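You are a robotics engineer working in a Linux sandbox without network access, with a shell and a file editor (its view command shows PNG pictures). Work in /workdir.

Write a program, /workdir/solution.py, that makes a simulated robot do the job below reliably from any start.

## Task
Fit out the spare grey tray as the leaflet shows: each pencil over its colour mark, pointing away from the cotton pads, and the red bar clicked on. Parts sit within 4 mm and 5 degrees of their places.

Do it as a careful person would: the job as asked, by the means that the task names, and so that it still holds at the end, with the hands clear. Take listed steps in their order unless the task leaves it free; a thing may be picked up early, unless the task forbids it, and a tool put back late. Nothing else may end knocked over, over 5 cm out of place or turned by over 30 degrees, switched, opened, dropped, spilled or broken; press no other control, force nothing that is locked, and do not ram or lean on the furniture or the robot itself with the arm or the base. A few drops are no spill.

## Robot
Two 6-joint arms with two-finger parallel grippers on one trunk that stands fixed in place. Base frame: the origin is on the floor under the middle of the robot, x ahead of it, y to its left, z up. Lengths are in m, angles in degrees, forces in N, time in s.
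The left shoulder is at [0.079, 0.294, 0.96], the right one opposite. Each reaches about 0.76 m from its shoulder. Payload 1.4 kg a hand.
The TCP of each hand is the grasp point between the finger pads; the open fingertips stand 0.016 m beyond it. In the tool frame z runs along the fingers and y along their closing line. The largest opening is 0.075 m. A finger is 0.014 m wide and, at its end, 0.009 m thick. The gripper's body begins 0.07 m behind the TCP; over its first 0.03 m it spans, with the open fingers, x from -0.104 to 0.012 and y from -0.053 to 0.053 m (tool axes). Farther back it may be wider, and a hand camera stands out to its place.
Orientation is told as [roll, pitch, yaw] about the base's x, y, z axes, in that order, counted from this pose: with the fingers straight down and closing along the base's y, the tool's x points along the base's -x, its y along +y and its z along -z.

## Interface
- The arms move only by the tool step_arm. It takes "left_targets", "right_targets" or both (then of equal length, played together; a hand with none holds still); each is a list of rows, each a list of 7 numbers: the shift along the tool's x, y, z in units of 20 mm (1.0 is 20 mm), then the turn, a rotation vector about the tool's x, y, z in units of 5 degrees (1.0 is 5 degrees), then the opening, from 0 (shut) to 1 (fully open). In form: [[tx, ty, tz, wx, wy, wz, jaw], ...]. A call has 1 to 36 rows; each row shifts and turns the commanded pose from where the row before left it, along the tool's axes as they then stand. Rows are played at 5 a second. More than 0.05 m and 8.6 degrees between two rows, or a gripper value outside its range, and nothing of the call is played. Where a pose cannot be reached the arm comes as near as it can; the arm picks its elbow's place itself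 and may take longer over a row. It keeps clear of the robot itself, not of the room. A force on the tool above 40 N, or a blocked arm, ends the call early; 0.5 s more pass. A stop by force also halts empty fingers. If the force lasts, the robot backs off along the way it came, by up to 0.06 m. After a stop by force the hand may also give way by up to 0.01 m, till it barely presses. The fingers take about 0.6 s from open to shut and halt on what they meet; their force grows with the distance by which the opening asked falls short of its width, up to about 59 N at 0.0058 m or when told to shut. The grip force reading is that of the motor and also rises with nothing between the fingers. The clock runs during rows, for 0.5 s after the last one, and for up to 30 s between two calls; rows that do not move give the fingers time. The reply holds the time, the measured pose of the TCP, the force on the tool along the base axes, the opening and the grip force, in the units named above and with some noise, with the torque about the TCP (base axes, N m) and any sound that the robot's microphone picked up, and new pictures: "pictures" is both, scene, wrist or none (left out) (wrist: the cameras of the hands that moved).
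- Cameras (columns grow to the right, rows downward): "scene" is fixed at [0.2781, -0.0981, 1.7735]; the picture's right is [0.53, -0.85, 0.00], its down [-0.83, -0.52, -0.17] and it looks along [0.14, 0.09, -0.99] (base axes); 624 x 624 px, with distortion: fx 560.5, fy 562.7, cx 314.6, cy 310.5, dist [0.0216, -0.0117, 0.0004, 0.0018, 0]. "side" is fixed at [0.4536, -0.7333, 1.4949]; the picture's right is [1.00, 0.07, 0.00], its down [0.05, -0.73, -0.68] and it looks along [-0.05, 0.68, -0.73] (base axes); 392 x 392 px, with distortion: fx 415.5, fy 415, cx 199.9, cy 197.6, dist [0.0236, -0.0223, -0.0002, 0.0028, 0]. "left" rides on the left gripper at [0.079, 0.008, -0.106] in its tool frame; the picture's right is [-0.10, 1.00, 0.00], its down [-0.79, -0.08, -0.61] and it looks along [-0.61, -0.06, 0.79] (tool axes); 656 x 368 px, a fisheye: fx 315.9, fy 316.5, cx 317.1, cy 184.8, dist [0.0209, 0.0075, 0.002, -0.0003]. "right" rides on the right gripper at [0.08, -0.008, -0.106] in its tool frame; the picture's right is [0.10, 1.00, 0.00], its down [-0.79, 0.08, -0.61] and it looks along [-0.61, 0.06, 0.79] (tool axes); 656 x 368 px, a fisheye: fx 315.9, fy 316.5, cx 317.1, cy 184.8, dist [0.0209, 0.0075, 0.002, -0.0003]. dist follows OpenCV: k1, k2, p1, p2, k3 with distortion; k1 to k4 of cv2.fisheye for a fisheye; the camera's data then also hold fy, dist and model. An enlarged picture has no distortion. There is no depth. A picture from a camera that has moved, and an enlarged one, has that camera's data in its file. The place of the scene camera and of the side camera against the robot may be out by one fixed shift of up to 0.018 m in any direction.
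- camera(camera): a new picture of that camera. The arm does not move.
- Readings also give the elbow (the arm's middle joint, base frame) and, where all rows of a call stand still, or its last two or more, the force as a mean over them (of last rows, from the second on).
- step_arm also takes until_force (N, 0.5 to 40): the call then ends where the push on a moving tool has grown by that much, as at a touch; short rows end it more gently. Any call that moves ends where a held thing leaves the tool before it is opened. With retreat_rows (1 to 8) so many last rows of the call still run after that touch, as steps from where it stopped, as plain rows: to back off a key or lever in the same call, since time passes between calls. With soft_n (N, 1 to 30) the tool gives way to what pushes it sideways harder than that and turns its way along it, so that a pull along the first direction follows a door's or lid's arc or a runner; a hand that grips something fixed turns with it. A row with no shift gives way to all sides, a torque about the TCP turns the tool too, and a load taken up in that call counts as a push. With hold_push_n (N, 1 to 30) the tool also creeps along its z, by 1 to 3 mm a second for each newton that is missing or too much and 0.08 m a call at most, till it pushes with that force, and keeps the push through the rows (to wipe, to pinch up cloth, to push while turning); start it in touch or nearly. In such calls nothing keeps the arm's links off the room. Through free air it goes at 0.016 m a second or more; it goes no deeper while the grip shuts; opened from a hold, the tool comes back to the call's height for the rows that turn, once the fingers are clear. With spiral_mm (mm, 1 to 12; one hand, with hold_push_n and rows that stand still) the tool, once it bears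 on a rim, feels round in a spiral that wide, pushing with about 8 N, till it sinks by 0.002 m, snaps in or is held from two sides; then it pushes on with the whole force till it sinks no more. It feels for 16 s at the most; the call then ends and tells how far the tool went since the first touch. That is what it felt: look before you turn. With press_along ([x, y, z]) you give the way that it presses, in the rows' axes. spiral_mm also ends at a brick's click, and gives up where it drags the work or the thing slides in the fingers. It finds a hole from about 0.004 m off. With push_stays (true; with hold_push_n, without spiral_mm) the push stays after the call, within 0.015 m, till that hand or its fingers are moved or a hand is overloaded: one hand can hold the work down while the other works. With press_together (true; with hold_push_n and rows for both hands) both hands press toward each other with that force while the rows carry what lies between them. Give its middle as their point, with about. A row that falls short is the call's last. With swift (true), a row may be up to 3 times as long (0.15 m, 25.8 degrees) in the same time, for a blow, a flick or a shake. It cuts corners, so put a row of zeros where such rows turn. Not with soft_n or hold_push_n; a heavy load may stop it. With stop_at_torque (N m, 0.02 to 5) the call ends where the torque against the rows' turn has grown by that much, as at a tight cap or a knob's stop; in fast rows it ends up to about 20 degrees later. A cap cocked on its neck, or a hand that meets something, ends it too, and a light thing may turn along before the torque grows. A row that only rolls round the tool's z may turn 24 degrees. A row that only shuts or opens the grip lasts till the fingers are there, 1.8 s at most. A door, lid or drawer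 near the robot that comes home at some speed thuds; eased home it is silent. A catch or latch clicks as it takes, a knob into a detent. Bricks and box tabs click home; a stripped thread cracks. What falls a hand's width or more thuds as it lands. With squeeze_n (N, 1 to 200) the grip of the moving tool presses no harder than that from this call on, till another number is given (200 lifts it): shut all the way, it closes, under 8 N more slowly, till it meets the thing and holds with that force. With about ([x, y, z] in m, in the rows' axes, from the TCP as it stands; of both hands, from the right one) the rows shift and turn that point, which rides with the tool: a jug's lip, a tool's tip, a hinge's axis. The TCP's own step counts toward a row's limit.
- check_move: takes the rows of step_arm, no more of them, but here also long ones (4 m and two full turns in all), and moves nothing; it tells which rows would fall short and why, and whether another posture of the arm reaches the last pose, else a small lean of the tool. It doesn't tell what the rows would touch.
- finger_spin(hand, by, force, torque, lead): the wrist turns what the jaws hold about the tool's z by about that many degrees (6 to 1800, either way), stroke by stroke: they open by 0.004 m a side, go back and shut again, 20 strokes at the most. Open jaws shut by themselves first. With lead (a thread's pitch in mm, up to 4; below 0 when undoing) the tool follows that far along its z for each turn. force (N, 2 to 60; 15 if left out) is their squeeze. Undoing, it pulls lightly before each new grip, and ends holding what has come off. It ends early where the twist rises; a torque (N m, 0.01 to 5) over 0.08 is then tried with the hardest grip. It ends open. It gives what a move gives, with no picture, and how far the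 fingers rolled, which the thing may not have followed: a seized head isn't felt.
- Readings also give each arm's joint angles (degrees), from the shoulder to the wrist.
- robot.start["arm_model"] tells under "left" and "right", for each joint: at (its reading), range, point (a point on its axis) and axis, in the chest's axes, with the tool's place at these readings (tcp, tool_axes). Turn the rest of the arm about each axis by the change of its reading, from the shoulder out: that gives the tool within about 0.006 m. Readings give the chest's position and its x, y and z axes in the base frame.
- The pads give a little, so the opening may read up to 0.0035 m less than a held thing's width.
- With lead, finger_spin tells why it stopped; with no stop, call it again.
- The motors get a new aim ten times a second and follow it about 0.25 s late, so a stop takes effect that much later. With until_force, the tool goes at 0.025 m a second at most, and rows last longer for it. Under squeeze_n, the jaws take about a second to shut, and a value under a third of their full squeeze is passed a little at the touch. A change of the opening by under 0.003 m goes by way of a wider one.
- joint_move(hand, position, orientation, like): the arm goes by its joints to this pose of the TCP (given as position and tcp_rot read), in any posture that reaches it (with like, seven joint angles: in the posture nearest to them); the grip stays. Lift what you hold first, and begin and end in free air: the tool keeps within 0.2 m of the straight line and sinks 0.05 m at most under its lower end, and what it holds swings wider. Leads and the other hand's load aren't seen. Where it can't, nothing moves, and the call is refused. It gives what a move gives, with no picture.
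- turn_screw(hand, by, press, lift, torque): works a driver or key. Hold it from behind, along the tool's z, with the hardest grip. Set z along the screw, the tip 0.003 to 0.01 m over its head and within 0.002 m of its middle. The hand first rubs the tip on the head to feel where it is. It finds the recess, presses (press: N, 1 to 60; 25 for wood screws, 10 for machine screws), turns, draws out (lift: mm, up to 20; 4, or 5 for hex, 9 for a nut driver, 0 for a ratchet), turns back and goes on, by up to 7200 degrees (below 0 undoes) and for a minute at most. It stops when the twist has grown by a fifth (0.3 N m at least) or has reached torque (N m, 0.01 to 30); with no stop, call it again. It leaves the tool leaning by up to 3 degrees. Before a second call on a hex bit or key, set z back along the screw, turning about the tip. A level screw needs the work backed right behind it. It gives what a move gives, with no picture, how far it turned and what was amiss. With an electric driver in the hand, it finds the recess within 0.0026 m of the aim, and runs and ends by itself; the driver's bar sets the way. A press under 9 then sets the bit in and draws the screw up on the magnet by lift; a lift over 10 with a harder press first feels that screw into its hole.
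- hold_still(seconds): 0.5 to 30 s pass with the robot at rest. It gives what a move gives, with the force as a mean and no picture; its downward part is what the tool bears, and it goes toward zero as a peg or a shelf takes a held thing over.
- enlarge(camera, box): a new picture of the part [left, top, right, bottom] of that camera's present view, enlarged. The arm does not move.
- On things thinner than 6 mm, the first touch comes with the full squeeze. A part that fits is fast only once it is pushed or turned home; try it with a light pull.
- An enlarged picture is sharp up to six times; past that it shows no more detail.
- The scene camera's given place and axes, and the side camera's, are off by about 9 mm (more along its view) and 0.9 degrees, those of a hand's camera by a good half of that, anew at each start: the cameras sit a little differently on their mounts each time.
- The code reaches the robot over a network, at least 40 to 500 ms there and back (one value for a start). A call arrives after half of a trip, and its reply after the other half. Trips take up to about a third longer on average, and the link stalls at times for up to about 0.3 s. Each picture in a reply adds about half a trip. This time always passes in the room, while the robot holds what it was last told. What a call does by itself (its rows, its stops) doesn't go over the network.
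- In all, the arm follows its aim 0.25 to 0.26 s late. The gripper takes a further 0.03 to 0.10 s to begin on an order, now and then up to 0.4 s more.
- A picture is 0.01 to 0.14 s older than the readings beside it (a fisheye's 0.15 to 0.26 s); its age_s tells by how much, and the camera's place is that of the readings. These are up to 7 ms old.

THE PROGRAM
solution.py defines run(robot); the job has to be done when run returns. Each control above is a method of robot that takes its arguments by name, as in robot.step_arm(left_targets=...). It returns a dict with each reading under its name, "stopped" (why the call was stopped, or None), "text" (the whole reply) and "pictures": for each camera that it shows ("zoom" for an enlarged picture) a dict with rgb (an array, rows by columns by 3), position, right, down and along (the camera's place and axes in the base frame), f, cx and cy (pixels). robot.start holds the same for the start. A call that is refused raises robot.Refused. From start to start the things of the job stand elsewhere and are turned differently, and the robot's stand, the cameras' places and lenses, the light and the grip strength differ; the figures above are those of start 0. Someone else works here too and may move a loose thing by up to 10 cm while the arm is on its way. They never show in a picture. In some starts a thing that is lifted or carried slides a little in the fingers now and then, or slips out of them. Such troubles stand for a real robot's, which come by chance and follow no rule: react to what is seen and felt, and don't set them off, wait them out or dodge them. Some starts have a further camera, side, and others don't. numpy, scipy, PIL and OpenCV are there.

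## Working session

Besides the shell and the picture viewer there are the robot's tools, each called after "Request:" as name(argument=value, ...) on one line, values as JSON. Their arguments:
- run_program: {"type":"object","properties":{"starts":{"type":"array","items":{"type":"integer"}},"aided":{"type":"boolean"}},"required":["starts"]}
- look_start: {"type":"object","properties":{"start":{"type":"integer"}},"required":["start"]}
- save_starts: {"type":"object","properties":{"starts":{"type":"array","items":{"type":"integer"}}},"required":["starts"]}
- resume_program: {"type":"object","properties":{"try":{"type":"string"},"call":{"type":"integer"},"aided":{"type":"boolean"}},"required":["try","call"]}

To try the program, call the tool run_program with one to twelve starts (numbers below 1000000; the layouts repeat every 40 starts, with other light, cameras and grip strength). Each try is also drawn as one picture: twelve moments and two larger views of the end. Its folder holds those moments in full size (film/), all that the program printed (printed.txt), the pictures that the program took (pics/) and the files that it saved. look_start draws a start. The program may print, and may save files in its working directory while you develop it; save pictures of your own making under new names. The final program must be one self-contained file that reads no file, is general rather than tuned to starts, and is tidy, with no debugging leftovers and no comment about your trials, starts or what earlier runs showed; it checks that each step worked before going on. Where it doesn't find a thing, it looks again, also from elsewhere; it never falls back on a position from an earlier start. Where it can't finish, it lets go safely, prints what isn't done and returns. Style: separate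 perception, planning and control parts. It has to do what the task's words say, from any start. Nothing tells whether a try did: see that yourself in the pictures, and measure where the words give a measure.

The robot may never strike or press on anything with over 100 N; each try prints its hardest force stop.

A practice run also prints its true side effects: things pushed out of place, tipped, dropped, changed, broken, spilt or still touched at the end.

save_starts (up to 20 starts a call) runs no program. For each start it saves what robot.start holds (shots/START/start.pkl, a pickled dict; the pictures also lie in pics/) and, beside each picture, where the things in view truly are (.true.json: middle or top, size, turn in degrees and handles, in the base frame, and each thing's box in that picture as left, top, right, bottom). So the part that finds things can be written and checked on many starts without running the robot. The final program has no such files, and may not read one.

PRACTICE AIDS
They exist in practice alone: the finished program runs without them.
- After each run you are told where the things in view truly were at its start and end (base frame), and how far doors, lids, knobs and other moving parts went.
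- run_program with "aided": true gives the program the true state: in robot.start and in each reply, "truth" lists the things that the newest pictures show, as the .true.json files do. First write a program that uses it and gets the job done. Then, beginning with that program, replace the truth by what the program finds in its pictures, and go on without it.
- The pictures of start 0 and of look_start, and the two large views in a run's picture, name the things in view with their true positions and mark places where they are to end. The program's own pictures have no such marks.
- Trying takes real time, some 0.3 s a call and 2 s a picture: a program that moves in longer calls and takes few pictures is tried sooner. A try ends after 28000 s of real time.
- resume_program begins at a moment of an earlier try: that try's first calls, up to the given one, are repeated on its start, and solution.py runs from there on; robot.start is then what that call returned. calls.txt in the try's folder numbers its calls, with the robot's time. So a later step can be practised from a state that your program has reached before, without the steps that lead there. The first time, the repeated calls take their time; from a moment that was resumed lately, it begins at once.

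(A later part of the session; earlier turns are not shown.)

```bash
cd /workdir && wc -l src/*.py && cat src/00_head.py src/10_geometry.py src/20_model.py
```

```text
   12 src/00_head.py
  170 src/10_geometry.py
  166 src/20_model.py
  119 src/21_parts.py
   70 src/30_view.py
  163 src/31_fit.py
   77 src/32_locate.py
  199 src/33_find.py
  117 src/34_lookout.py
  210 src/40_kinematics.py
  295 src/45_plan.py
  118 src/50_arm.py
  241 src/60_job.py
 1957 total
import copy
import functools
import itertools
import math
from collections import namedtuple

import cv2
import numpy as np
from scipy import ndimage
from scipy.optimize import linprog
from scipy.spatial import ConvexHull
from scipy.spatial.transform import Rotation
# ======================================================================
# Geometry: rigid poses (4 x 4, millimetres) and convex solids
# ======================================================================

X_AXIS, Y_AXIS, Z_AXIS = np.eye(3)


def unit(v):
    v = np.asarray(v, float)
    return v / (np.linalg.norm(v, axis=-1, keepdims=True) + 1e-12)


def pose(rotation=None, position=(0, 0, 0)):
    result = np.eye(4)
    if rotation is not None:
        result[:3, :3] = rotation
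    result[:3, 3] = position
    return result


def shift(x=0.0, y=0.0, z=0.0):
    return pose(None, (x, y, z))


def rotation_of(vector):
    return cv2.Rodrigues(np.array(vector, float))[0]


def vector_of(rotation):
    return Rotation.from_matrix(rotation[:3, :3]).as_rotvec()


def turn(axis, degrees):
    return pose(rotation_of(np.asarray(axis) * math.radians(degrees)))


def pivot(point, axis, degrees):
    return shift(*point) @ turn(axis, degrees) @ shift(*-np.asarray(point))


def inverse(t):
    return pose(t[:3, :3].T, -t[:3, :3].T @ t[:3, 3])


def carry(t, points):
    return np.asarray(points, float) @ t[:3, :3].T + t[:3, 3]


def nudge(step):
    """The pose of a small motion: a shift (mm), then a rotation vector (degrees)."""
    return pose(rotation_of(np.radians(step[3:])), step[:3])


def step_of(t):
    return np.r_[t[:3, 3], np.degrees(vector_of(t))]


def adjoint(t):
    """Turns small motions in the frame that `t` places into small motions in the outer frame."""
    rotation = t[:3, :3]
    lever = np.cross(t[:3, 3], rotation.T).T * math.radians(1)
    return np.block([[rotation, lever], [np.zeros((3, 3)), rotation]])


def gap(a, b):
    """Distance (mm) and angle (degrees) between two poses."""
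    step = step_of(inverse(a) @ b)
    return np.linalg.norm(step[:3]), np.linalg.norm(step[3:])


def blend(a, b, share):
    rotation = a[:3, :3] @ rotation_of(vector_of(a[:3, :3].T @ b[:3, :3]) * share)
    return pose(rotation, a[:3, 3] + (b[:3, 3] - a[:3, 3]) * share)


def between(a, b, distance, angle):
    """Poses from after `a` up to `b`, in even steps no longer than a distance and an angle."""
    count = int(max(np.divide(gap(a, b), (distance, angle)))) + 1
    return [blend(a, b, (k + 1) / count) for k in range(count)]


def heading(direction):
    return math.degrees(math.atan2(direction[1], direction[0]))


def wrap(degrees, period=360.0):
    return (degrees + period / 2) % period - period / 2


class Solid:
    """A convex body of one material. With `sharp` off, its edges are not used in fits."""

    def __init__(self, corners, material, sharp=True):
        corners = np.asarray(corners, float)
        hull = ConvexHull(corners)
        _, first, face = np.unique(np.round(hull.equations, 4) + 0.0, axis=0,
                                   return_index=True, return_inverse=True)
        face = face.ravel()
        edges = {}
        for i, (simplex, beside) in enumerate(zip(hull.simplices, hull.neighbors)):
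            for k in range(3):
                if sharp and face[i] != face[beside[k]]:
                    edges[tuple(sorted(np.delete(simplex, k)))] = face[i], face[beside[k]]
        self.material = material
        self.corners = corners[hull.vertices]
        self.planes = hull.equations[first]
        self.middles = np.array([corners[hull.simplices[face == k]].mean((0, 1)) for k in range(len(first))])
        self.edges = corners[np.array(list(edges), int).reshape(-1, 2)]
        self.sides = np.array(list(edges.values()), int).reshape(-1, 2)

    def at(self, t):
        other = copy.copy(self)
        other.corners, other.middles, other.edges = (carry(t, p) for p in (self.corners, self.middles, self.edges))
        other.planes = self.planes @ inverse(t)
        return other


def box(x, y, z, material, sharp=True):
    return Solid(list(itertools.product(x, y, z)), material, sharp)


def prism(outline, axis, span, material, sharp=True):
    """An outline, given in the two other coordinates, drawn out along an axis."""
    return Solid([np.insert(np.array(p, float), axis, s) for p in outline for s in span],
                 material, sharp)


def placed(solids, t):
    return [s.at(t) for s in solids]


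def wire(solids, spacing):
    """Points along the edges of solids."""
    points = [np.linspace(a, b, int(np.linalg.norm(b - a) / spacing) + 2) for s in solids for a, b in s.edges]
    return np.unique(np.vstack(points).round(3), axis=0)


def cast(solids, origin, directions):
    """For each ray: the index of the first solid hit (-1: none), its range and its normal."""
    count = len(directions)
    index, ranges, normals = np.full(count, -1), np.full(count, np.inf), np.zeros((count, 3))
    origin = np.asarray(origin, float)
    for i, solid in enumerate(solids):
        middle = (solid.corners.min(0) + solid.corners.max(0)) / 2
        radius2 = ((solid.corners - middle) ** 2).sum(1).max()
        offset = middle - origin
        near = np.flatnonzero(offset @ offset - (directions @ offset) ** 2 <= radius2)
        if not len(near):
            continue
        rate = solid.planes[:, :3] @ directions[near].T
        rate[np.abs(rate) < 1e-9] = 1e-9
        reach = -(solid.planes[:, :3] @ origin + solid.planes[:, 3])[:, None] / rate
        entries = np.where(rate < 0, reach, -np.inf)
        entry, leave = entries.max(0), np.where(rate > 0, reach, np.inf).min(0)
        hit = (entry < leave) & (entry > 0) & (entry < ranges[near])
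        rays = near[hit]
        index[rays], ranges[rays] = i, entry[hit]
        normals[rays] = solid.planes[entries[:, hit].argmax(0), :3]
    return index, ranges, normals


def clearance(solids, points):
    """How far each point lies outside the nearest solid (a lower bound; negative inside)."""
    result = np.full(len(points), np.inf)
    low, high = points.min(0) - 40, points.max(0) + 40
    for solid in solids:
        if (solid.corners.min(0) < high).all() and (solid.corners.max(0) > low).all():
            result = np.minimum(result, (solid.planes[:, :3] @ points.T
                                         + solid.planes[:, 3:]).max(0))
    return result
# ======================================================================
# Models: the board, the tray, the parts and the hand
#
# The board's frame has its origin on the board under the tray's middle, x across the tray
# (from the red mark to the pink one), y along it (from the marks to the pads) and z up.
# A part's frame has its origin in the part's middle, x along it and z up as it is to sit.
# ======================================================================

UNKNOWN = "unknown"
COLOURS = ("red", "orange", "yellow", "green", "turquoise", "blue", "purple", "pink")
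TONES = {name: np.log(np.array(rgb) + 8.0) for name, rgb in {
    "wood": (165, 140, 95), "table": (163, 157, 136), "backdrop": (150, 140, 115),
    "floor": (101, 91, 74), "wall": (100, 93, 79), "rim": (127, 122, 109), "rail": (130, 100, 65),
    "red": (188, 54, 49), "orange": (230, 114, 38), "yellow": (235, 197, 40),
    "green": (78, 161, 59), "turquoise": (49, 163, 145), "blue": (54, 79, 157),
    "purple": (124, 66, 128), "pink": (240, 145, 160), "cedar": (228, 165, 110),
    "divider": (212, 202, 172), "rest": (54, 51, 44), "bar": (172, 60, 47),
    "pads": (220, 210, 181), "pink eraser": (220, 129, 112), "green eraser": (120, 165, 111),
    "band": (205, 155, 80), "finger": (65, 61, 52)}.items()}
SIDE_SHADE = 0.5
CREASED = ("rail", "wall", "divider", "pink eraser", "green eraser")

BOARD_HEIGHT = 748.0
BOARD_X, BOARD_Y, TABLE_Z = (-85, 255), (-305, 375), -8.0
WORK_X, WORK_Y = (-115, 340), (-410, 480)
FLOOR_Z, RIM_Z = 4.1, 30.0
TRAY_HALF = (67.0, 151.0)
PITCH = 15.5
DIVIDER_Y, REST_Y, BAR_Y, PENCIL_Y = 38.5, (-5.0, -105.0), -55.0, -58.0
RACK_X, RACK_Y, RACK_Z = -48.0 + 38.0 * np.arange(8), 275.0, 18.8
DIVIDER_STAND = (175.0, 120.0)
PENCIL_RADIUS = 3.55
FINGERTIP, FULL_OPENING = 16.0, 75.0


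def rod(axis, span, centre, radii, material, sides=12, sharp=True):
    angles = np.arange(sides) * 2 * np.pi / sides
    return Solid([np.insert(np.array(centre) + r * np.array([math.cos(a), math.sin(a)]), axis, s)
                  for a in angles for s, r in zip(span, radii)], material, sharp)


def notched(span, notches, depth, heights, width, material):
    """A rail along x with V notches in its top."""
    low, high = heights
    solids = [box(span, width, (low, high - depth), material)]
    for a, b in zip([None] + list(notches), list(notches) + [None]):
        left = [(span[0], high - depth), (span[0], high)] if a is None else [(a, high - depth), (a + depth, high)]
        right = [(span[1], high - depth), (span[1], high)] if b is None else [(b, high - depth), (b - depth, high)]
        solids.append(prism(left + right, 1, width, material))
    return solids


def mark_x(colour):
    return (COLOURS.index(colour) - 3.5) * PITCH


def board_solids():
    solids = [box(BOARD_X, BOARD_Y, (TABLE_Z, 0), "wood"),
              box((-105, 345), (-400, 600), (-40, TABLE_Z), "table", False)]
    for s in (-1, 1):
        for t in (-1, 1):
            solids.append(box((s * 71, s * 77), (t * 135, t * 161), (0, 7), "rail"))
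            solids.append(box((s * 51, s * 77), (t * 155, t * 161), (0, 7), "rail"))
        for y, half in ((-10, 3.4), (55, 3.4), (DIVIDER_STAND[1], 1.9)):
            solids.append(box((145, 205), (y + s * half, y + s * (half + 4)), (0, 5.5), "rail"))
    for y in (RACK_Y - 45, RACK_Y + 45):
        solids += notched((-65, 235), RACK_X, 7, (0, 20.8), (y - 4, y + 4), "rail")
    return solids


def tray_solids():
    wx, wy = TRAY_HALF
    solids = [box((-wx, wx), (-wy, wy), (0, FLOOR_Z), "floor", False)]
    for colour in COLOURS:
        x = (mark_x(colour) - 4, mark_x(colour) + 4)
        solids.append(box(x, (-146, -122), (FLOOR_Z, FLOOR_Z + 0.1), colour))
        solids.append(box(x, (-wy, -wy + 0.3), (5, 27), colour))
    for s in (-1, 1):
        solids.append(box((s * wx, s * (wx + 2.1)), (-149, 149), (0, 28.5), "wall"))
        solids.append(box((-65, 65), (s * wy, s * (wy + 2)), (0, 28.5), "wall"))
        solids.append(rod(1, (-149, 149), (s * 68.65, 28.9), (1.3, 1.3), "rim"))
        solids.append(rod(0, (-65, 65), (s * 152.6, 28.9), (1.3, 1.3), "rim"))
        for t in (-1, 1):
            solids.append(box((s * 65, s * 70.3), (t * 149, t * 154.3), (0, 30.3), UNKNOWN, False))
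            solids.append(box((s * 69, s * 73), (BAR_Y + t * 7.7, BAR_Y + t * 10.7), (16, 30), UNKNOWN, False))
        for y, half, top in ((DIVIDER_Y, 5, 28), (REST_Y[0], 6.4, 20), (REST_Y[1], 6.4, 20)):
            solids.append(box((s * 62, s * wx), (y - half, y + half), (0, top), UNKNOWN, False))
    ribs = [((x - 1.5, x + 1.5), (52, 142)) for x in (-2.5, 1.9, 53.1)]
    ribs += [((-60, -10), (y - 1.5, y + 1.5)) for y in (61, 91.7, 105.3, 135.7)]
    return solids + [box(x, y, (0, 10), UNKNOWN, False) for x, y in ribs]


def surroundings():
    """What the hand must keep clear of besides: the table top and the leaning leaflet."""
    return [box((-400, 700), (-700, 900), (-60, TABLE_Z), "table", False),
            prism([(345, TABLE_Z), (520, 327), (600, 327), (600, TABLE_Z)], 1, (-450, 420), UNKNOWN, False)]


def chest_solids():
    """The plate that carries the arms, in the base frame."""
    return [box((-200, 160), (-430, 430), (900, 919), UNKNOWN, False)]


def block(size, material):
    return [box(*((-s / 2, s / 2) for s in size), material)]


def pads_solids():
    return block((95.2, 43.2, 24.4), "pads") + block((2.5, 44, 25), "band")


def pencil_solids(colour):
    r = PENCIL_RADIUS
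    return [rod(0, (-87.5, 69), (0, 0), (r, r), colour, 16),
            rod(0, (69, 81), (0, 0), (r, 1.6), "cedar", 8),
            rod(0, (81, 87.3), (0, 0), (1.6, 0.3), colour, 8)]


def rest_solids():
    return notched((-66.3, 66.3), [mark_x(c) for c in COLOURS], 6.9, (-8.8, 8.8), (-3, 3), "rest")


def bar_solids():
    solids = [box((-73.5, 73.5), (-7, 7), (-3.1, -0.6), "bar"),
              box((-24, 24), (-4, 4), (-0.6, 11.4), "bar"),
              box((-58.7, 58.7), (-5, 5), (-9.3, -3.1), "bar")]
    return solids + [prism([(s * 73.5, -3.1), (s * 70.6, -3.1), (s * 70.6, -9.5), (s * 72.5, -11.4),
                            (s * 73.5, -11.4)], 1, (-7, 7), "bar") for s in (-1, 1)]


def finger_solids(opening, material="finger"):
    """The two fingers in the tool's frame."""
    sections = [(FINGERTIP, 6.5, -6.5, 0.1, 2.95, 2.95), (-11.1, 6.4, -28.5, 0.78, 7.9, 4.0),
                (-50.0, 7.0, -65.7, 4.2, 24.0, 10.0)]
    return [Solid([(x, side * (opening / 2 + y), z) for z, front, back, inner, outer, rear in pair
                   for x, y in ((front, inner), (back, inner), (front, outer), (back, rear))], material)
            for side in (-1, 1) for pair in (sections[:2], sections[1:])]


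def hand_solids(opening):
    """The room that a hand takes up, in the tool's frame: its fingers, and all the rest."""
    sections = [(FINGERTIP, -7, 9.0), (-11, -28.5, 9.5), (-50, -66, 24)]
    fingers = [Solid([(x, side * (opening / 2 + y), z) for z, back, thickness in pair
                      for x in (back, 7) for y in (0, thickness)], UNKNOWN)
               for side in (-1, 1) for pair in (sections[:2], sections[1:])]
    body = [box((-75, 10), (-opening / 2 - 24, opening / 2 + 24), (-70, -50), UNKNOWN),
            box((-104, 12), (-53, 53), (-100, -70), UNKNOWN), box((-85, 0), (-40, 40), (-250, -100), UNKNOWN),
            box((0, 70), (-14, 14), (-130, -104), UNKNOWN), box((64, 96), (-24, 24), (-126, -92), UNKNOWN)]
    return fingers, body


@functools.lru_cache(maxsize=None)
def hand_points(opening):
    """Points on the fingers and on the rest of a hand, for an opening in whole millimetres."""
    fingers, body = hand_solids(opening)
    return np.vstack([wire(fingers[::2], 3.5), wire(fingers[1::2], 10)]), wire(body, 18)


def hand_mask(opening):
    """What of the hand may hide things from its camera, with a margin."""
    solids = [box((-104, 16), (-opening / 2 - 30, opening / 2 + 30), (-75, -49), UNKNOWN, False),
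              box((-104, 16), (-56, 56), (-130, -62), UNKNOWN, False)]
    for finger in finger_solids(opening):
        grown = finger.corners[:, None] + 0.8 * np.array(list(itertools.product((-1, 1), repeat=3)))
        solids.append(Solid(grown.reshape(-1, 3), UNKNOWN, False))
    return solids
```

```bash
cd /workdir && cat src/21_parts.py src/34_lookout.py
```

```text
class Part:
    """A thing to fit: its shape, its place in the tray, and where it is believed to be.

    `rolls` are the turns about its long axis in which it can lie, `twins` the turns that leave it
    looking the same, and `bite` how far below its top the fingertips take it. It is `seated` while
    it sits in the rack, its holder or the tray.
    """

    def __init__(self, name, kind, material, solids, goal, rolls, twins, bite):
        self.name, self.kind, self.material, self.solids = name, kind, material, solids
        self.goal, self.rolls, self.twins, self.bite = goal, rolls, twins, bite
        self.points = wire(solids, 4.0)
        self.half = np.abs(self.points).max(0)
        self.pose, self.held, self.seated = None, False, False

    def lies(self):
        """The ways in which it can lie along a given line."""
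        ends = (0, 180) if self.kind == "pencil" else (0,)
        return [turn(Z_AXIS, end) @ turn(X_AXIS, roll) for end in ends for roll in self.rolls]

    def upright(self, t):
        """The same pose, named so that the part's z points as far up as it can."""
        if self.kind == "pencil":
            return t @ turn(X_AXIS, math.degrees(math.atan2(-t[2, 1], t[2, 2])))
        return max((t @ twin for twin in self.twins), key=lambda p: round(p[2, 2], 3))

    def miss(self, t):
        """How far (mm, degrees) a pose lies from the part's place."""
        return min((gap(self.goal, self.upright(t) @ twin) for twin in self.twins), key=lambda g: g[1])


def parts_in_order():
    """The parts in the order of the leaflet's steps."""
    reversible = [np.eye(4), turn(Z_AXIS, 180)]
    even = reversible + [turn(X_AXIS, 180), turn(Y_AXIS, 180)]
    any_roll = (0, 90, -90, 180)
    parts = [Part("divider", "wall", "divider", block((132.6, 3, 26), "divider"),
                  shift(0, DIVIDER_Y, FLOOR_Z + 13), (0, 90), even, 12.0)]
    parts += [Part(name + " pencil rest", "wall", "rest", rest_solids(), shift(0, y, FLOOR_Z + 8.8),
                   any_roll, reversible, 12.5) for name, y in zip(("first", "second"), REST_Y)]
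    parts += [Part(colour + " pencil", "pencil", colour, pencil_solids(colour),
                   shift(mark_x(colour), PENCIL_Y, 19.7) @ turn(Z_AXIS, -90), (0,), [np.eye(4)], 7.3)
              for colour in reversed(COLOURS)]
    parts.append(Part("cotton pads", "block", "pads", pads_solids(),
                      shift(27.5, 97, FLOOR_Z + 12.5) @ turn(Z_AXIS, 90), (0, 90), even, 14.0))
    parts += [Part(name, "block", name, block((55.6, 23.6, 14.8), name), shift(-35, y, FLOOR_Z + 7.5),
                   (0, 90), even, 7.5) for name, y in (("green eraser", 76.5), ("pink eraser", 120.5))]
    parts.append(Part("red bar", "bar", "bar", bar_solids(), shift(0, BAR_Y, 33.1), any_roll, reversible, 10.0))
    return parts


class World:
    """The board with all that is known to lie on it or beside it."""

    def __init__(self):
        self.board, self.tray, self.tray_pose = board_solids(), tray_solids(), np.eye(4)
        self.parts, self.fitted = parts_in_order(), []

    def move_tray(self, motion):
        """The tray has some play on the board; what it holds goes along."""
        self.tray, self.tray_pose = placed(self.tray, motion), motion @ self.tray_pose
        for part in self.parts:
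            part.goal = motion @ part.goal
        for part in self.fitted:
            part.pose = motion @ part.pose

    def shapes(self, wanted):
        """The solids of the wanted ones among the parts that lie at a known place."""
        return [s for p in self.parts if p.pose is not None and not p.held and wanted(p)
                for s in placed(p.solids, p.pose)]

    def solids(self, without=None):
        return self.board + self.tray + self.shapes(lambda part: part is not without)

    def obstacles(self, without=None):
        return self.solids(without) + surroundings()

    def resting(self, part, level):
        """The pose in which a part, let down from a level pose, comes to lie on what is under it."""
        along, across = level[:3, 0], np.cross(Z_AXIS, level[:3, 0])
        width = np.abs(across @ level[:3, :3]) @ part.half
        u, v = (a.ravel() for a in np.meshgrid(np.linspace(-1, 1, 61) * (part.half[0] - 0.7),
                                               np.array([-1, 0, 1]) * max(width - 1.2, 0.3)))
        offsets = u[:, None] * along + v[:, None] * across
        over = turn(along, 180)
        belly = height_at(placed(part.solids, over @ pose(level[:3, :3])), carry(over, offsets))
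        solids, points = self.solids(part), level[:3, 3] + offsets
        leeway = (-0.7, 0.7) if part.kind == "pencil" else (-2, -1, 0, 1, 2)
        ground = np.min([height_at(solids, points + side * across) for side in leeway], 0)
        needed = (np.maximum(ground, TABLE_Z) + belly).clip(-100)
        answer = linprog([1, 1, 1, 0.3 * width, 0.3 * width], -np.column_stack([np.ones_like(u), u, -u, v, -v]),
                         -needed, bounds=[(None, None)] + [(0, 0.5)] * 4).x
        pitch, roll = np.arctan([answer[1] - answer[2], answer[3] - answer[4]])
        rotation = rotation_of(along * roll * (width > 10) - across * pitch)
        return pose(rotation @ level[:3, :3], [*level[:2, 3], answer[0]])

    def lying(self, part, level):
        """Where a part lies near a level pose, and how unsure that is (in the part's frame)."""
        guess = self.resting(part, level)
        covariance = lying_spread(guess, 4, 1.5, 2.0, 3)
        for x, y in ((5, 0), (-5, 0), (0, 4), (0, -4)):
            other = self.resting(part, shift(*(x * level[:3, 0] + y * np.cross(Z_AXIS, level[:3, 0]))) @ level)
            other[:2, 3] = guess[:2, 3]
            step = step_of(inverse(guess) @ other)
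            covariance += np.outer(step, step) / 4
        return guess, covariance


def lying_spread(t, level, height, tilt, yaw):
    """The covariance, in its own frame, of a part that lies at pose `t`."""
    axes = np.kron(np.eye(2), t[:3, :3].T)
    return axes @ np.diag(np.array([level, level, height, tilt, tilt, yaw]) ** 2) @ axes.T


def height_at(solids, points):
    """The height of the topmost solid over each point; minus infinity where there is none."""
    eye = np.r_[points[:, :2].mean(0), 1e6]
    rays = unit(points * [1, 1, 0] - eye)
    return eye[2] + cast(solids, eye, rays)[1] * rays[:, 2]
def levelled(t):
    """A pose like `t` whose x is level and whose roll about it is a whole quarter turn."""
    line = shift(*t[:3, 3]) @ turn(Z_AXIS, heading(t[:3, 0]))
    return min((line @ turn(X_AXIS, roll) for roll in (0, 90, -90, 180)), key=lambda p: gap(p, t)[1])


class Lookout:
    """Takes pictures, and keeps the world and the hands' models true to what they show."""

    TILES = ((80, -270), (80, 0), (80, 270), (260, -200), (260, 200))
    USUAL_BOARD = shift(330, 0, BOARD_HEIGHT)

    def __init__(self, robot, world):
        self.robot, self.world = robot, world
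        self.cameras = [name for name in ("scene", "side") if name in robot.start["pictures"]]
        self.board = None

    def survey(self, camera):
        """The work area as a fixed camera shows it; None if the board cannot be made out."""
        whole = View(self.robot.camera(camera=camera)["pictures"][camera])
        known = self.board is not None
        whole.pose = inverse(self.board if known else self.USUAL_BOARD) @ whole.given
        solids, spread = self.world.board + self.world.tray, np.diag([20, 20, 20, 1.2, 1.2, 1.2]) ** 2
        blinds = placed(chest_solids(), whole.pose @ inverse(whole.given))
        guesses = match_board(whole, solids, range(-6, 7, 3) if known else range(-30, 31, 3), 100 if known else 400, blinds)
        fix = max((CameraFix([whole], solids, guess, spread, reach=10) for guess in guesses), key=lambda f: f.count)
        if fix.share < 0.35:
            return None
        whole.pose = fix.pose
        tiles = [self._zoom(camera, whole, spot) for spot in self.TILES]
        whole.pose = CameraFix(tiles, solids, fix.pose, spread / 9, reach=8).pose
        board = whole.given @ inverse(whole.pose)
        self.board = self.board if known else board
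        return Survey(tiles + [whole], self.world, placed(chest_solids(), inverse(board)))

    def _zoom(self, camera, whole, spot):
        half = whole.size[0] * 0.185
        middle = np.clip(whole.project(np.array([*spot, 0.0])), half, whole.size - half)
        corners = [int(v) for v in np.r_[middle - half, middle + half]]
        return View(self.robot.enlarge(camera=camera, box=corners)["pictures"]["zoom"])

    def locate(self, survey, parts):
        """Looks for parts in a survey. Each takes the pose found; those not found lose theirs."""
        for part in parts:
            part.pose = None
        for part in reversed(parts):
            sighting = survey.in_store(part)
            part.seated = sighting is not None
            sighting = sighting or survey.find(part)
            part.pose = sighting and part.upright(sighting.pose)

    def look(self, arm, load=(), without=None):
        """A picture from a hand's camera, which also corrects that hand's model.

        `load` is what the hand holds, in the tool's frame; `without` is a part not to rely on.
        """
        view, model, world = arm.picture(), arm.model, self.world
        marks = world.board + world.tray + world.shapes(lambda part: part.seated and part is not without)
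        loose = world.shapes(lambda part: not part.seated or part is without)
        guess, doubt = view.pose, model.doubt()
        riders = (placed(hand_mask(arm.opening) + list(load), inverse(model.mount)) + placed(loose, inverse(guess)))
        reach = 5 + 3 * math.sqrt(4 * np.trace(doubt[:3, :3]) + 30 * np.trace(doubt[3:, 3:]))
        fix = CameraFix([view], marks, guess, doubt, riders, min(reach, 30))
        if fix.share < 0.55 and (reach > 30 or fix.count > 40):
            view.pose = guess
            guesses = match_board(view, marks, range(-9, 10, 3), 100, placed(riders, guess))[:2]
            fixes = [CameraFix([view], marks, other, doubt, riders, 25) for other in guesses]
            fix = max([fix] + [f for f in fixes if f.share > 0.6 and f.count > 120], key=lambda f: f.share)
        view.fixed = fix.share > 0.5 and fix.count > 25
        if view.fixed:
            model.correct(fix.pose, fix.information)
        view.pose, view.hand = model.camera(), placed(hand_mask(arm.opening), model.tool())
        view.fix = fix
        return view

    def track_tray(self, view, load=()):
        """Takes note of how the tray has shifted on the board."""
        world = self.world
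        spread = np.diag([0.8, 0.8, 0, 0, 0, 0.25])[:, [0, 1, 5]]
        fit = Fit([view], world.tray, np.eye(4), spread, world.board + world.shapes(bool) + view.hand + list(load), 6)
        if fit.share > 0.55 and fit.count > 60:
            world.move_tray(fit.pose)

    def track(self, view, part):
        """Finds a part anew in a hand's view, near where it was or else anywhere. Tells whether it is found."""
        world = self.world
        scenery = world.solids(part) + view.hand
        guesses = [(part.pose, lying_spread(part.pose, 3, 1.0, 1.5, 2))]
        if not part.seated:
            guesses += [world.lying(part, levelled(part.pose) @ shift(slide)) for slide in (0, -7, 7)]
        sighting = sight(view, part, guesses, scenery)
        view.sighting = sighting
        if not sighting.likely:
            part.seated = False
            sighting = Survey([view], world, view.hand).find(part)
        if sighting is not None:
            part.pose = part.upright(sighting.pose)
        return sighting is not None

    def in_hand(self, view, part, tool, holds):
        """How a hand holds a part, near one of some holds; None if it does not hold it."""
        spread = np.diag([3.0, 0.4, 1.2, 1.5, 1.5, 0.8]) ** 2
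        guesses = []
        for hold, slide in itertools.product(holds, (0, -7, 7)):
            lever = adjoint(hold @ shift(z=FINGERTIP - 4))
            guesses.append((tool @ inverse(hold) @ shift(slide), lever @ spread @ lever.T))
        sighting = sight(view, part, guesses, self.world.solids(part) + view.hand)
        view.sighting = sighting
        return inverse(sighting.pose) @ tool if sighting.likely else None

    def in_place(self, view, part):
        """The pose of a part that sits at or near its place; None if the view does not show it there."""
        guesses = [(part.goal @ shift(slide), lying_spread(part.goal, 2, 1.5, 1.5, 2))
                   for slide in ((0, -7, 7) if part.kind == "pencil" else (0,))]
        sighting = sight(view, part, guesses, self.world.solids(part) + view.hand)
        view.sighting = sighting
        return sighting.pose if sighting.likely else None
```

```bash
cd /workdir && cat src/40_kinematics.py src/50_arm.py
```

```text
# ======================================================================
# Planning: arm kinematics, and the error between readings and the true hand
# ======================================================================

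JOINTS = [0, 1, 3, 4, 5, 6]
DOWN = pose(np.diag([-1.0, 1, -1]))


def tool_reading(reply, hand):
    rotation = Rotation.from_euler("xyz", reply[hand + "_tcp_rot"], degrees=True).as_matrix()
    return pose(rotation, np.array(reply[hand + "_position"]) * 1000) @ DOWN


class Kinematics:
    """An arm in the base frame: a turning shoulder, three pitch joints, a swing and a roll."""

    ZERO = np.array([0.0, 0, 90, 0, 90, 0])

    def __init__(self, start, hand):
        model = start["arm_model"][hand]
        chest = shift(*np.array(start["chest position"]) * 1000)
        self.low, self.high = np.array(model["range"])[JOINTS].T
        self.points = carry(chest, np.array(model["point"])[JOINTS] * 1000)
        self.axes = unit(np.array(model["axis"])[JOINTS])
        self.tool = chest @ pose(np.array(model["tool_axes"]).T, np.array(model["tcp"]) * 1000)
        self.points, axes, tool = self.chain(2 * self.ZERO - np.array(model["at"])[JOINTS])
        self.points[:, 1] = self.points[0, 1]
        self.axes, self.tool = np.round(axes), pose(np.round(tool[:3, :3]), tool[:3, 3])
        self.tool[1, 3] = self.points[0, 1]
        self.wrist = np.array([self.points[4, 0], self.points[0, 1], self.points[5, 2]])
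        self.points[3, 2] = self.wrist[2]

    def chain(self, joints):
        """The joints' points and axes and the tool's pose."""
        t, points, axes = np.eye(4), [], []
        for point, axis, angle in zip(self.points, self.axes, np.radians(joints - self.ZERO)):
            points.append(carry(t, point))
            axes.append(t[:3, :3] @ axis)
            rotation = rotation_of(axis * angle)
            t = t @ pose(rotation, point - rotation @ point)
        return np.array(points), np.array(axes), t @ self.tool

    def forward(self, joints):
        return self.chain(joints)[2]

    def solve(self, target):
        """The joint angles for a pose, elbow up; the elbow is straight if the pose is too far."""
        wrist = carry(target @ inverse(self.tool), self.wrist) - self.points[0]
        azimuth = heading(wrist)
        rotation = turn(Z_AXIS, -azimuth)[:3, :3] @ target[:3, :3] @ self.tool[:3, :3].T
        swing = math.asin(np.clip(rotation[1, 0], -1, 1))
        pitch = math.atan2(-rotation[2, 0], rotation[0, 0])
        roll = math.atan2(-rotation[1, 2], rotation[1, 1])
        shoulder, upper, fore = np.diff(self.points[:4], axis=0)
        link = self.wrist[0] - self.points[3, 0]
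        out = math.hypot(*wrist[:2]) - shoulder[0] - link * math.cos(pitch)
        up = wrist[2] - shoulder[2] + link * math.sin(pitch)
        a, b = np.linalg.norm(upper), np.linalg.norm(fore)
        cosine = np.clip((out * out + up * up - a * a - b * b) / (2 * a * b), -1, 1)
        bend = math.acos(cosine)
        lean = math.atan2(out, up) - math.atan2(b * math.sin(bend), a + b * cosine)
        second = lean - math.atan2(upper[0], upper[2])
        third = lean + bend - math.atan2(fore[0], fore[2]) - second
        angles = np.degrees([0, second, third, pitch - second - third,
                             swing * self.axes[4, 2], roll * self.axes[5, 0]])
        angles[0] = azimuth * self.axes[0, 2]
        return self.ZERO + wrap(angles)

    def slack(self, joints):
        """Degrees to the nearest joint limit or to the stretched elbow; negative if beyond."""
        return min((joints - self.low).min(), (self.high - joints).min(), (joints[2] - 26) / 2)

    def jacobian(self, joints):
        """Small tool motions (tool frame) per degree of each joint."""
        points, axes, tool = self.chain(joints)
        return np.vstack([tool[:3, :3].T @ np.cross(axes, tool[:3, 3] - points).T * math.radians(1),
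                          tool[:3, :3].T @ axes.T])

    def loads(self, joints):
        """The torques (N m) of the arm's own weight on its joints."""
        points, axes, tool = self.chain(joints)
        centres = np.array([(points[1] + points[2]) / 2, (points[2] + points[3]) / 2, points[4],
                            carry(tool, (-40, 0, -110))])
        weights = 0.0098 * np.array([1.3, 1.0, 0.5, 0.9]) * (np.arange(6)[:, None] < [2, 3, 4, 6])
        levers = weights @ centres - weights.sum(1)[:, None] * points
        return levers[:, 0] * axes[:, 1] - levers[:, 1] * axes[:, 0]


class HandModel:
    """Where a hand truly is in the board's frame: a Kalman filter over the arm's errors.

    The rows of the state are the error of the arm's stand and of the camera's seat, and for each
    joint its offset, its give under load, its backlash, and a rest that fades as the arm moves.
    `lens` is the camera's given pose on the tool, `mount` its pose as found from the fingers.
    """

    SPREAD = np.array([[25, 25, 15, 1.2, 1.2, 1.5], [5, 5, 5, 0.8, 0.8, 0.8], [1.5] * 6,
                       [0.1, 0.2, 0.3, 0.6, 1.0, 1.0], [0.4] * 6, [0.15] * 6])
    BACKLASH = np.array([0.17, 0.10, 0.07, 0.07, 0.08, 0.06])
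    NOISE = np.diag([0.15, 0.15, 0.15, 0.04, 0.04, 0.04]) ** 2

    def __init__(self, kinematics, lens, joints):
        self.kinematics, self.lens, self.mount = kinematics, lens, lens
        self.joints, self.play = joints, np.zeros(6)
        self.foot = shift(*kinematics.points[0])
        self.begin(np.eye(4))

    def begin(self, board):
        """Starts afresh from the board's pose in the base frame."""
        self.stand = inverse(board) @ self.foot
        self.covariance = np.diag(self.SPREAD.ravel() ** 2)
        self._set(np.zeros((6, 6)))

    def _set(self, state):
        self.state = state
        self.base = self.stand @ nudge(state[0]) @ inverse(self.foot)
        self.seat = self.lens @ nudge(state[1])

    def _bend(self, joints):
        offset, give, _, rest = self.state[2:]
        return offset + give * self.kinematics.loads(joints) + rest

    def camera(self):
        bent = self.joints + self._bend(self.joints) + (1 + self.state[4]) * self.play
        return self.base @ self.kinematics.forward(bent) @ self.seat

    def tool(self):
        return self.camera() @ inverse(self.mount)

    def tool_at(self, joints):
        return self.base @ self.kinematics.forward(joints + self._bend(joints)) @ self.seat @ inverse(self.mount)

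    def in_base(self, tool):
        """A true pose of the tool as the bent arm holds it in the base frame."""
        return inverse(self.base) @ tool @ self.mount @ inverse(self.seat)

    def joints_for(self, tool):
        """The joint readings at which the tool truly has a pose, backlash aside."""
        bent = self.kinematics.solve(self.in_base(tool))
        return bent - self._bend(bent - self._bend(bent))

    def pass_through(self, path):
        """Takes note of the joint readings that the arm went through."""
        travel = 0.0
        for joints in path:
            self.play = np.clip(self.play - (joints - self.joints), -self.BACKLASH, self.BACKLASH)
            travel += np.linalg.norm(joints - self.joints)
            self.joints = joints
        fade = np.ones((6, 6))
        fade[5] = math.exp(-travel / 60 - 0.01)
        self.covariance *= np.outer(fade, fade)
        self.covariance += np.diag(((1 - fade ** 2) * self.SPREAD ** 2).ravel())
        self._set(self.state * fade)

    def _slopes(self):
        per_joint = adjoint(inverse(self.lens)) @ self.kinematics.jacobian(self.joints)
        return np.hstack([adjoint(inverse(self.camera()) @ self.stand), np.eye(6), per_joint,
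                          per_joint * self.kinematics.loads(self.joints), per_joint * self.play, per_joint])

    def doubt(self):
        """The covariance of the camera's pose, in its own frame."""
        slopes = self._slopes()
        return slopes @ self.covariance @ slopes.T + self.NOISE

    def correct(self, camera, information):
        """Takes in the camera's pose as a picture gave it, and the information that the picture added."""
        for _ in range(2):
            before = self.doubt()
            gain = self.covariance @ np.linalg.solve(before, self._slopes()).T
            self._set(self.state + (gain @ step_of(inverse(self.camera()) @ camera)).reshape(6, 6))
        after = np.linalg.inv(np.linalg.inv(before) + information)
        covariance = self.covariance - gain @ (before - after) @ gain.T
        self.covariance = (covariance + covariance.T) / 2


class Lag:
    """How far the joints' readings stay behind their commands: a Kalman filter.

    The state is an offset of each joint, an offset of the tool (outward and up), the friction of
    each joint, and the share of the shoulder's load that adds to its friction.
    """

    START = np.r_[np.zeros(8), 0.25, 0.14, 0.45, 0.35, 0.42, 0.4, 0.072]
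    SPREAD = np.r_[[0.15] * 6, 1.2, 1.2, [0.06] * 6, 0.015]
    DRIFT = np.r_[[0.02] * 6, 0.12, 0.2, [0.007] * 6, 0.0]
    JITTER = np.array([0.08, 0.1, 0.15, 0.15, 0.1, 0.1])

    def __init__(self, kinematics):
        self.kinematics = kinematics
        self.state, self.covariance = self.START.copy(), np.diag(self.SPREAD ** 2)

    def _slopes(self, joints, way):
        shifts = self.kinematics.forward(joints)[:3, :3].T @ turn(Z_AXIS, joints[0])[:3, [0, 2]]
        shifts = np.linalg.lstsq(self.kinematics.jacobian(joints), np.pad(shifts, ((0, 3), (0, 0))), rcond=0.003)[0]
        return np.column_stack([np.eye(6), shifts, np.diag(way), way * np.abs(self.kinematics.loads(joints)) * np.eye(6)[1]])

    def expected(self, joints, way):
        """The lag of joints that last moved in these ways (1, -1, or 0 for none)."""
        return self._slopes(joints, way) @ self.state

    def learn(self, joints, way, lag, travel):
        """Takes in the lag that was left after some degrees of travel, for the joints that moved."""
        self.covariance += np.diag(self.DRIFT ** 2) * (0.25 + min(travel, 60) / 30)
        slopes = self._slopes(joints, way)[way != 0]
        error = lag[way != 0] - slopes @ self.state
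        noise = np.diag(self.JITTER[way != 0] ** 2) + 0.4 * np.outer(slopes[:, 6], slopes[:, 6])
        weight = np.linalg.inv(slopes @ self.covariance @ slopes.T + noise)
        gain = self.covariance @ slopes.T @ weight / max(1.0, error @ weight @ error / 8)
        self.state = self.state + gain @ error
        self.covariance = self.covariance - gain @ slopes @ self.covariance
# ======================================================================
# Control: one arm
# ======================================================================


class Arm:
    """Moves a hand through true poses in the board's frame, leading each joint by its friction."""

    LEAST_STEP = 0.12

    def __init__(self, robot, hand):
        self.robot, self.hand = robot, hand
        self.kinematics = Kinematics(robot.start, hand)
        self.command = tool_reading(robot.start, hand)
        lens = inverse(self.command) @ View(robot.start["pictures"][hand]).given
        self.model = HandModel(self.kinematics, lens, self.kinematics.solve(self.command))
        self.lag = Lag(self.kinematics)
        self.jaw, self.trouble = FULL_OPENING, None
        self._note(robot.start)

    @property
    def pose(self):
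        return self.model.tool()

    def _note(self, reply, path=()):
        self.reply = reply
        self.opening = reply[self.hand + "_opening"] * 1000
        self.model.pass_through([*path, self.kinematics.solve(tool_reading(reply, self.hand))])

    def anchor(self):
        """Makes the commanded pose the one that the arm stands at."""
        self.command = tool_reading(self.reply, self.hand)
        angles = Rotation.from_matrix((self.command @ DOWN)[:3, :3]).as_euler("xyz", degrees=True)
        self._note(self.robot.joint_move(hand=self.hand, position=(self.command[:3, 3] / 1000).tolist(),
                                         orientation=angles.tolist()))

    def play(self, commands, path=(), **options):
        """Plays commanded poses as rows. Tells whether all of them were played and reached."""
        rows = []
        for command in commands:
            step = step_of(inverse(self.command) @ command)
            rows.append(np.r_[step[:3] / 20, step[3:] / 5, self.jaw / FULL_OPENING].tolist())
            self.command = command
        for first in range(0, len(rows), 36):
            reply = self.robot.step_arm(**{self.hand + "_targets": rows[first:first + 36]}, **options)
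            if reply["stopped"] or any("out of reach" in key for key in reply):
                self._note(reply)
                self.trouble = reply["stopped"] or "out of reach"
                self.anchor()
                return False
            self._note(reply, path[first:first + 36][:-1])
        return True

    def follow(self, path, learn=True, **options):
        """Takes the joint readings along a path, and learns from what is left how far to lead them."""
        joints, way, run, commands = self.model.joints, np.zeros(6), np.zeros(6), [self.command]
        for wanted in path:
            moving = np.abs(wanted - joints) > self.LEAST_STEP
            step = np.where(moving, wanted - joints, 0)
            run = np.where(step * way < 0, 0, run) + np.abs(step)
            joints, way = joints + step, np.where(moving, np.sign(step), way)
            aim = joints + self.lag.expected(joints, way)
            commands += between(commands[-1], self.kinematics.forward(aim), 48, 8.4)
        if not self.play(commands[1:], path, **options):
            return False
        if learn:
            self.lag.learn(joints, way * (run > 0.5), aim - self.model.joints, np.linalg.norm(run))
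        return True

    def swing(self, joints):
        """Turns all joints evenly to some readings."""
        count = int(np.abs(joints - self.model.joints).max() / 5) + 1
        return self.follow(np.linspace(self.model.joints, joints, count + 1)[1:])

    def move(self, targets, pace=20.0, **options):
        """Goes in straight lines through true poses, `pace` mm a row."""
        poses = [self.pose]
        for target in targets:
            poses += between(poses[-1], target, pace, min(7.0, pace / 3))
        joints, play, path = self.model.joints, self.model.play, []
        for t in poses[1:]:
            link = self.model.joints_for(t)
            play = np.clip(play - (link - joints - play), -self.model.BACKLASH, self.model.BACKLASH)
            joints = link - play
            path.append(joints)
        return self.follow(path, **options)

    def settle(self, target, tolerance=0.6):
        """Takes out the tool's level offset and yaw from a pose with the wrist alone.

        The joints slip in jerks, so a short step is made from a little way back.
        """
        for _ in range(6):
            now = self.pose
            error = np.r_[(target - now)[:2, 3], math.degrees(vector_of(target @ inverse(now))[2])]
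            if np.linalg.norm(error) < tolerance:
                return True
            slopes = np.kron(np.eye(2), now[:3, :3]) @ self.kinematics.jacobian(self.model.joints)
            slopes = slopes[[0, 1, 5], 3:]
            step = np.linalg.solve(slopes.T @ slopes + 0.03 * np.eye(3), slopes.T @ error)
            step[np.abs(step) * np.linalg.norm(slopes, axis=0) < 0.5 * tolerance] = 0
            step = np.r_[0, 0, 0, step]
            way = np.sign(step)
            end = self.model.joints + step + way * self.model.BACKLASH + (way != 0) * self.model.play
            if not self.follow([end - way * np.maximum(np.abs(step), 0.8) * share for share in (1, 1, 0.5, 0)]):
                break
        return False

    def set_jaw(self, opening, **options):
        self.jaw = float(np.clip(opening, 0, FULL_OPENING))
        return self.play([self.command], **options)

    def picture(self):
        """A picture from the hand at rest, with the camera's pose as the readings give it."""
        self.play([self.command], pictures="wrist")
        view = View(self.reply["pictures"][self.hand])
        view.pose = self.model.camera()
        return view
```

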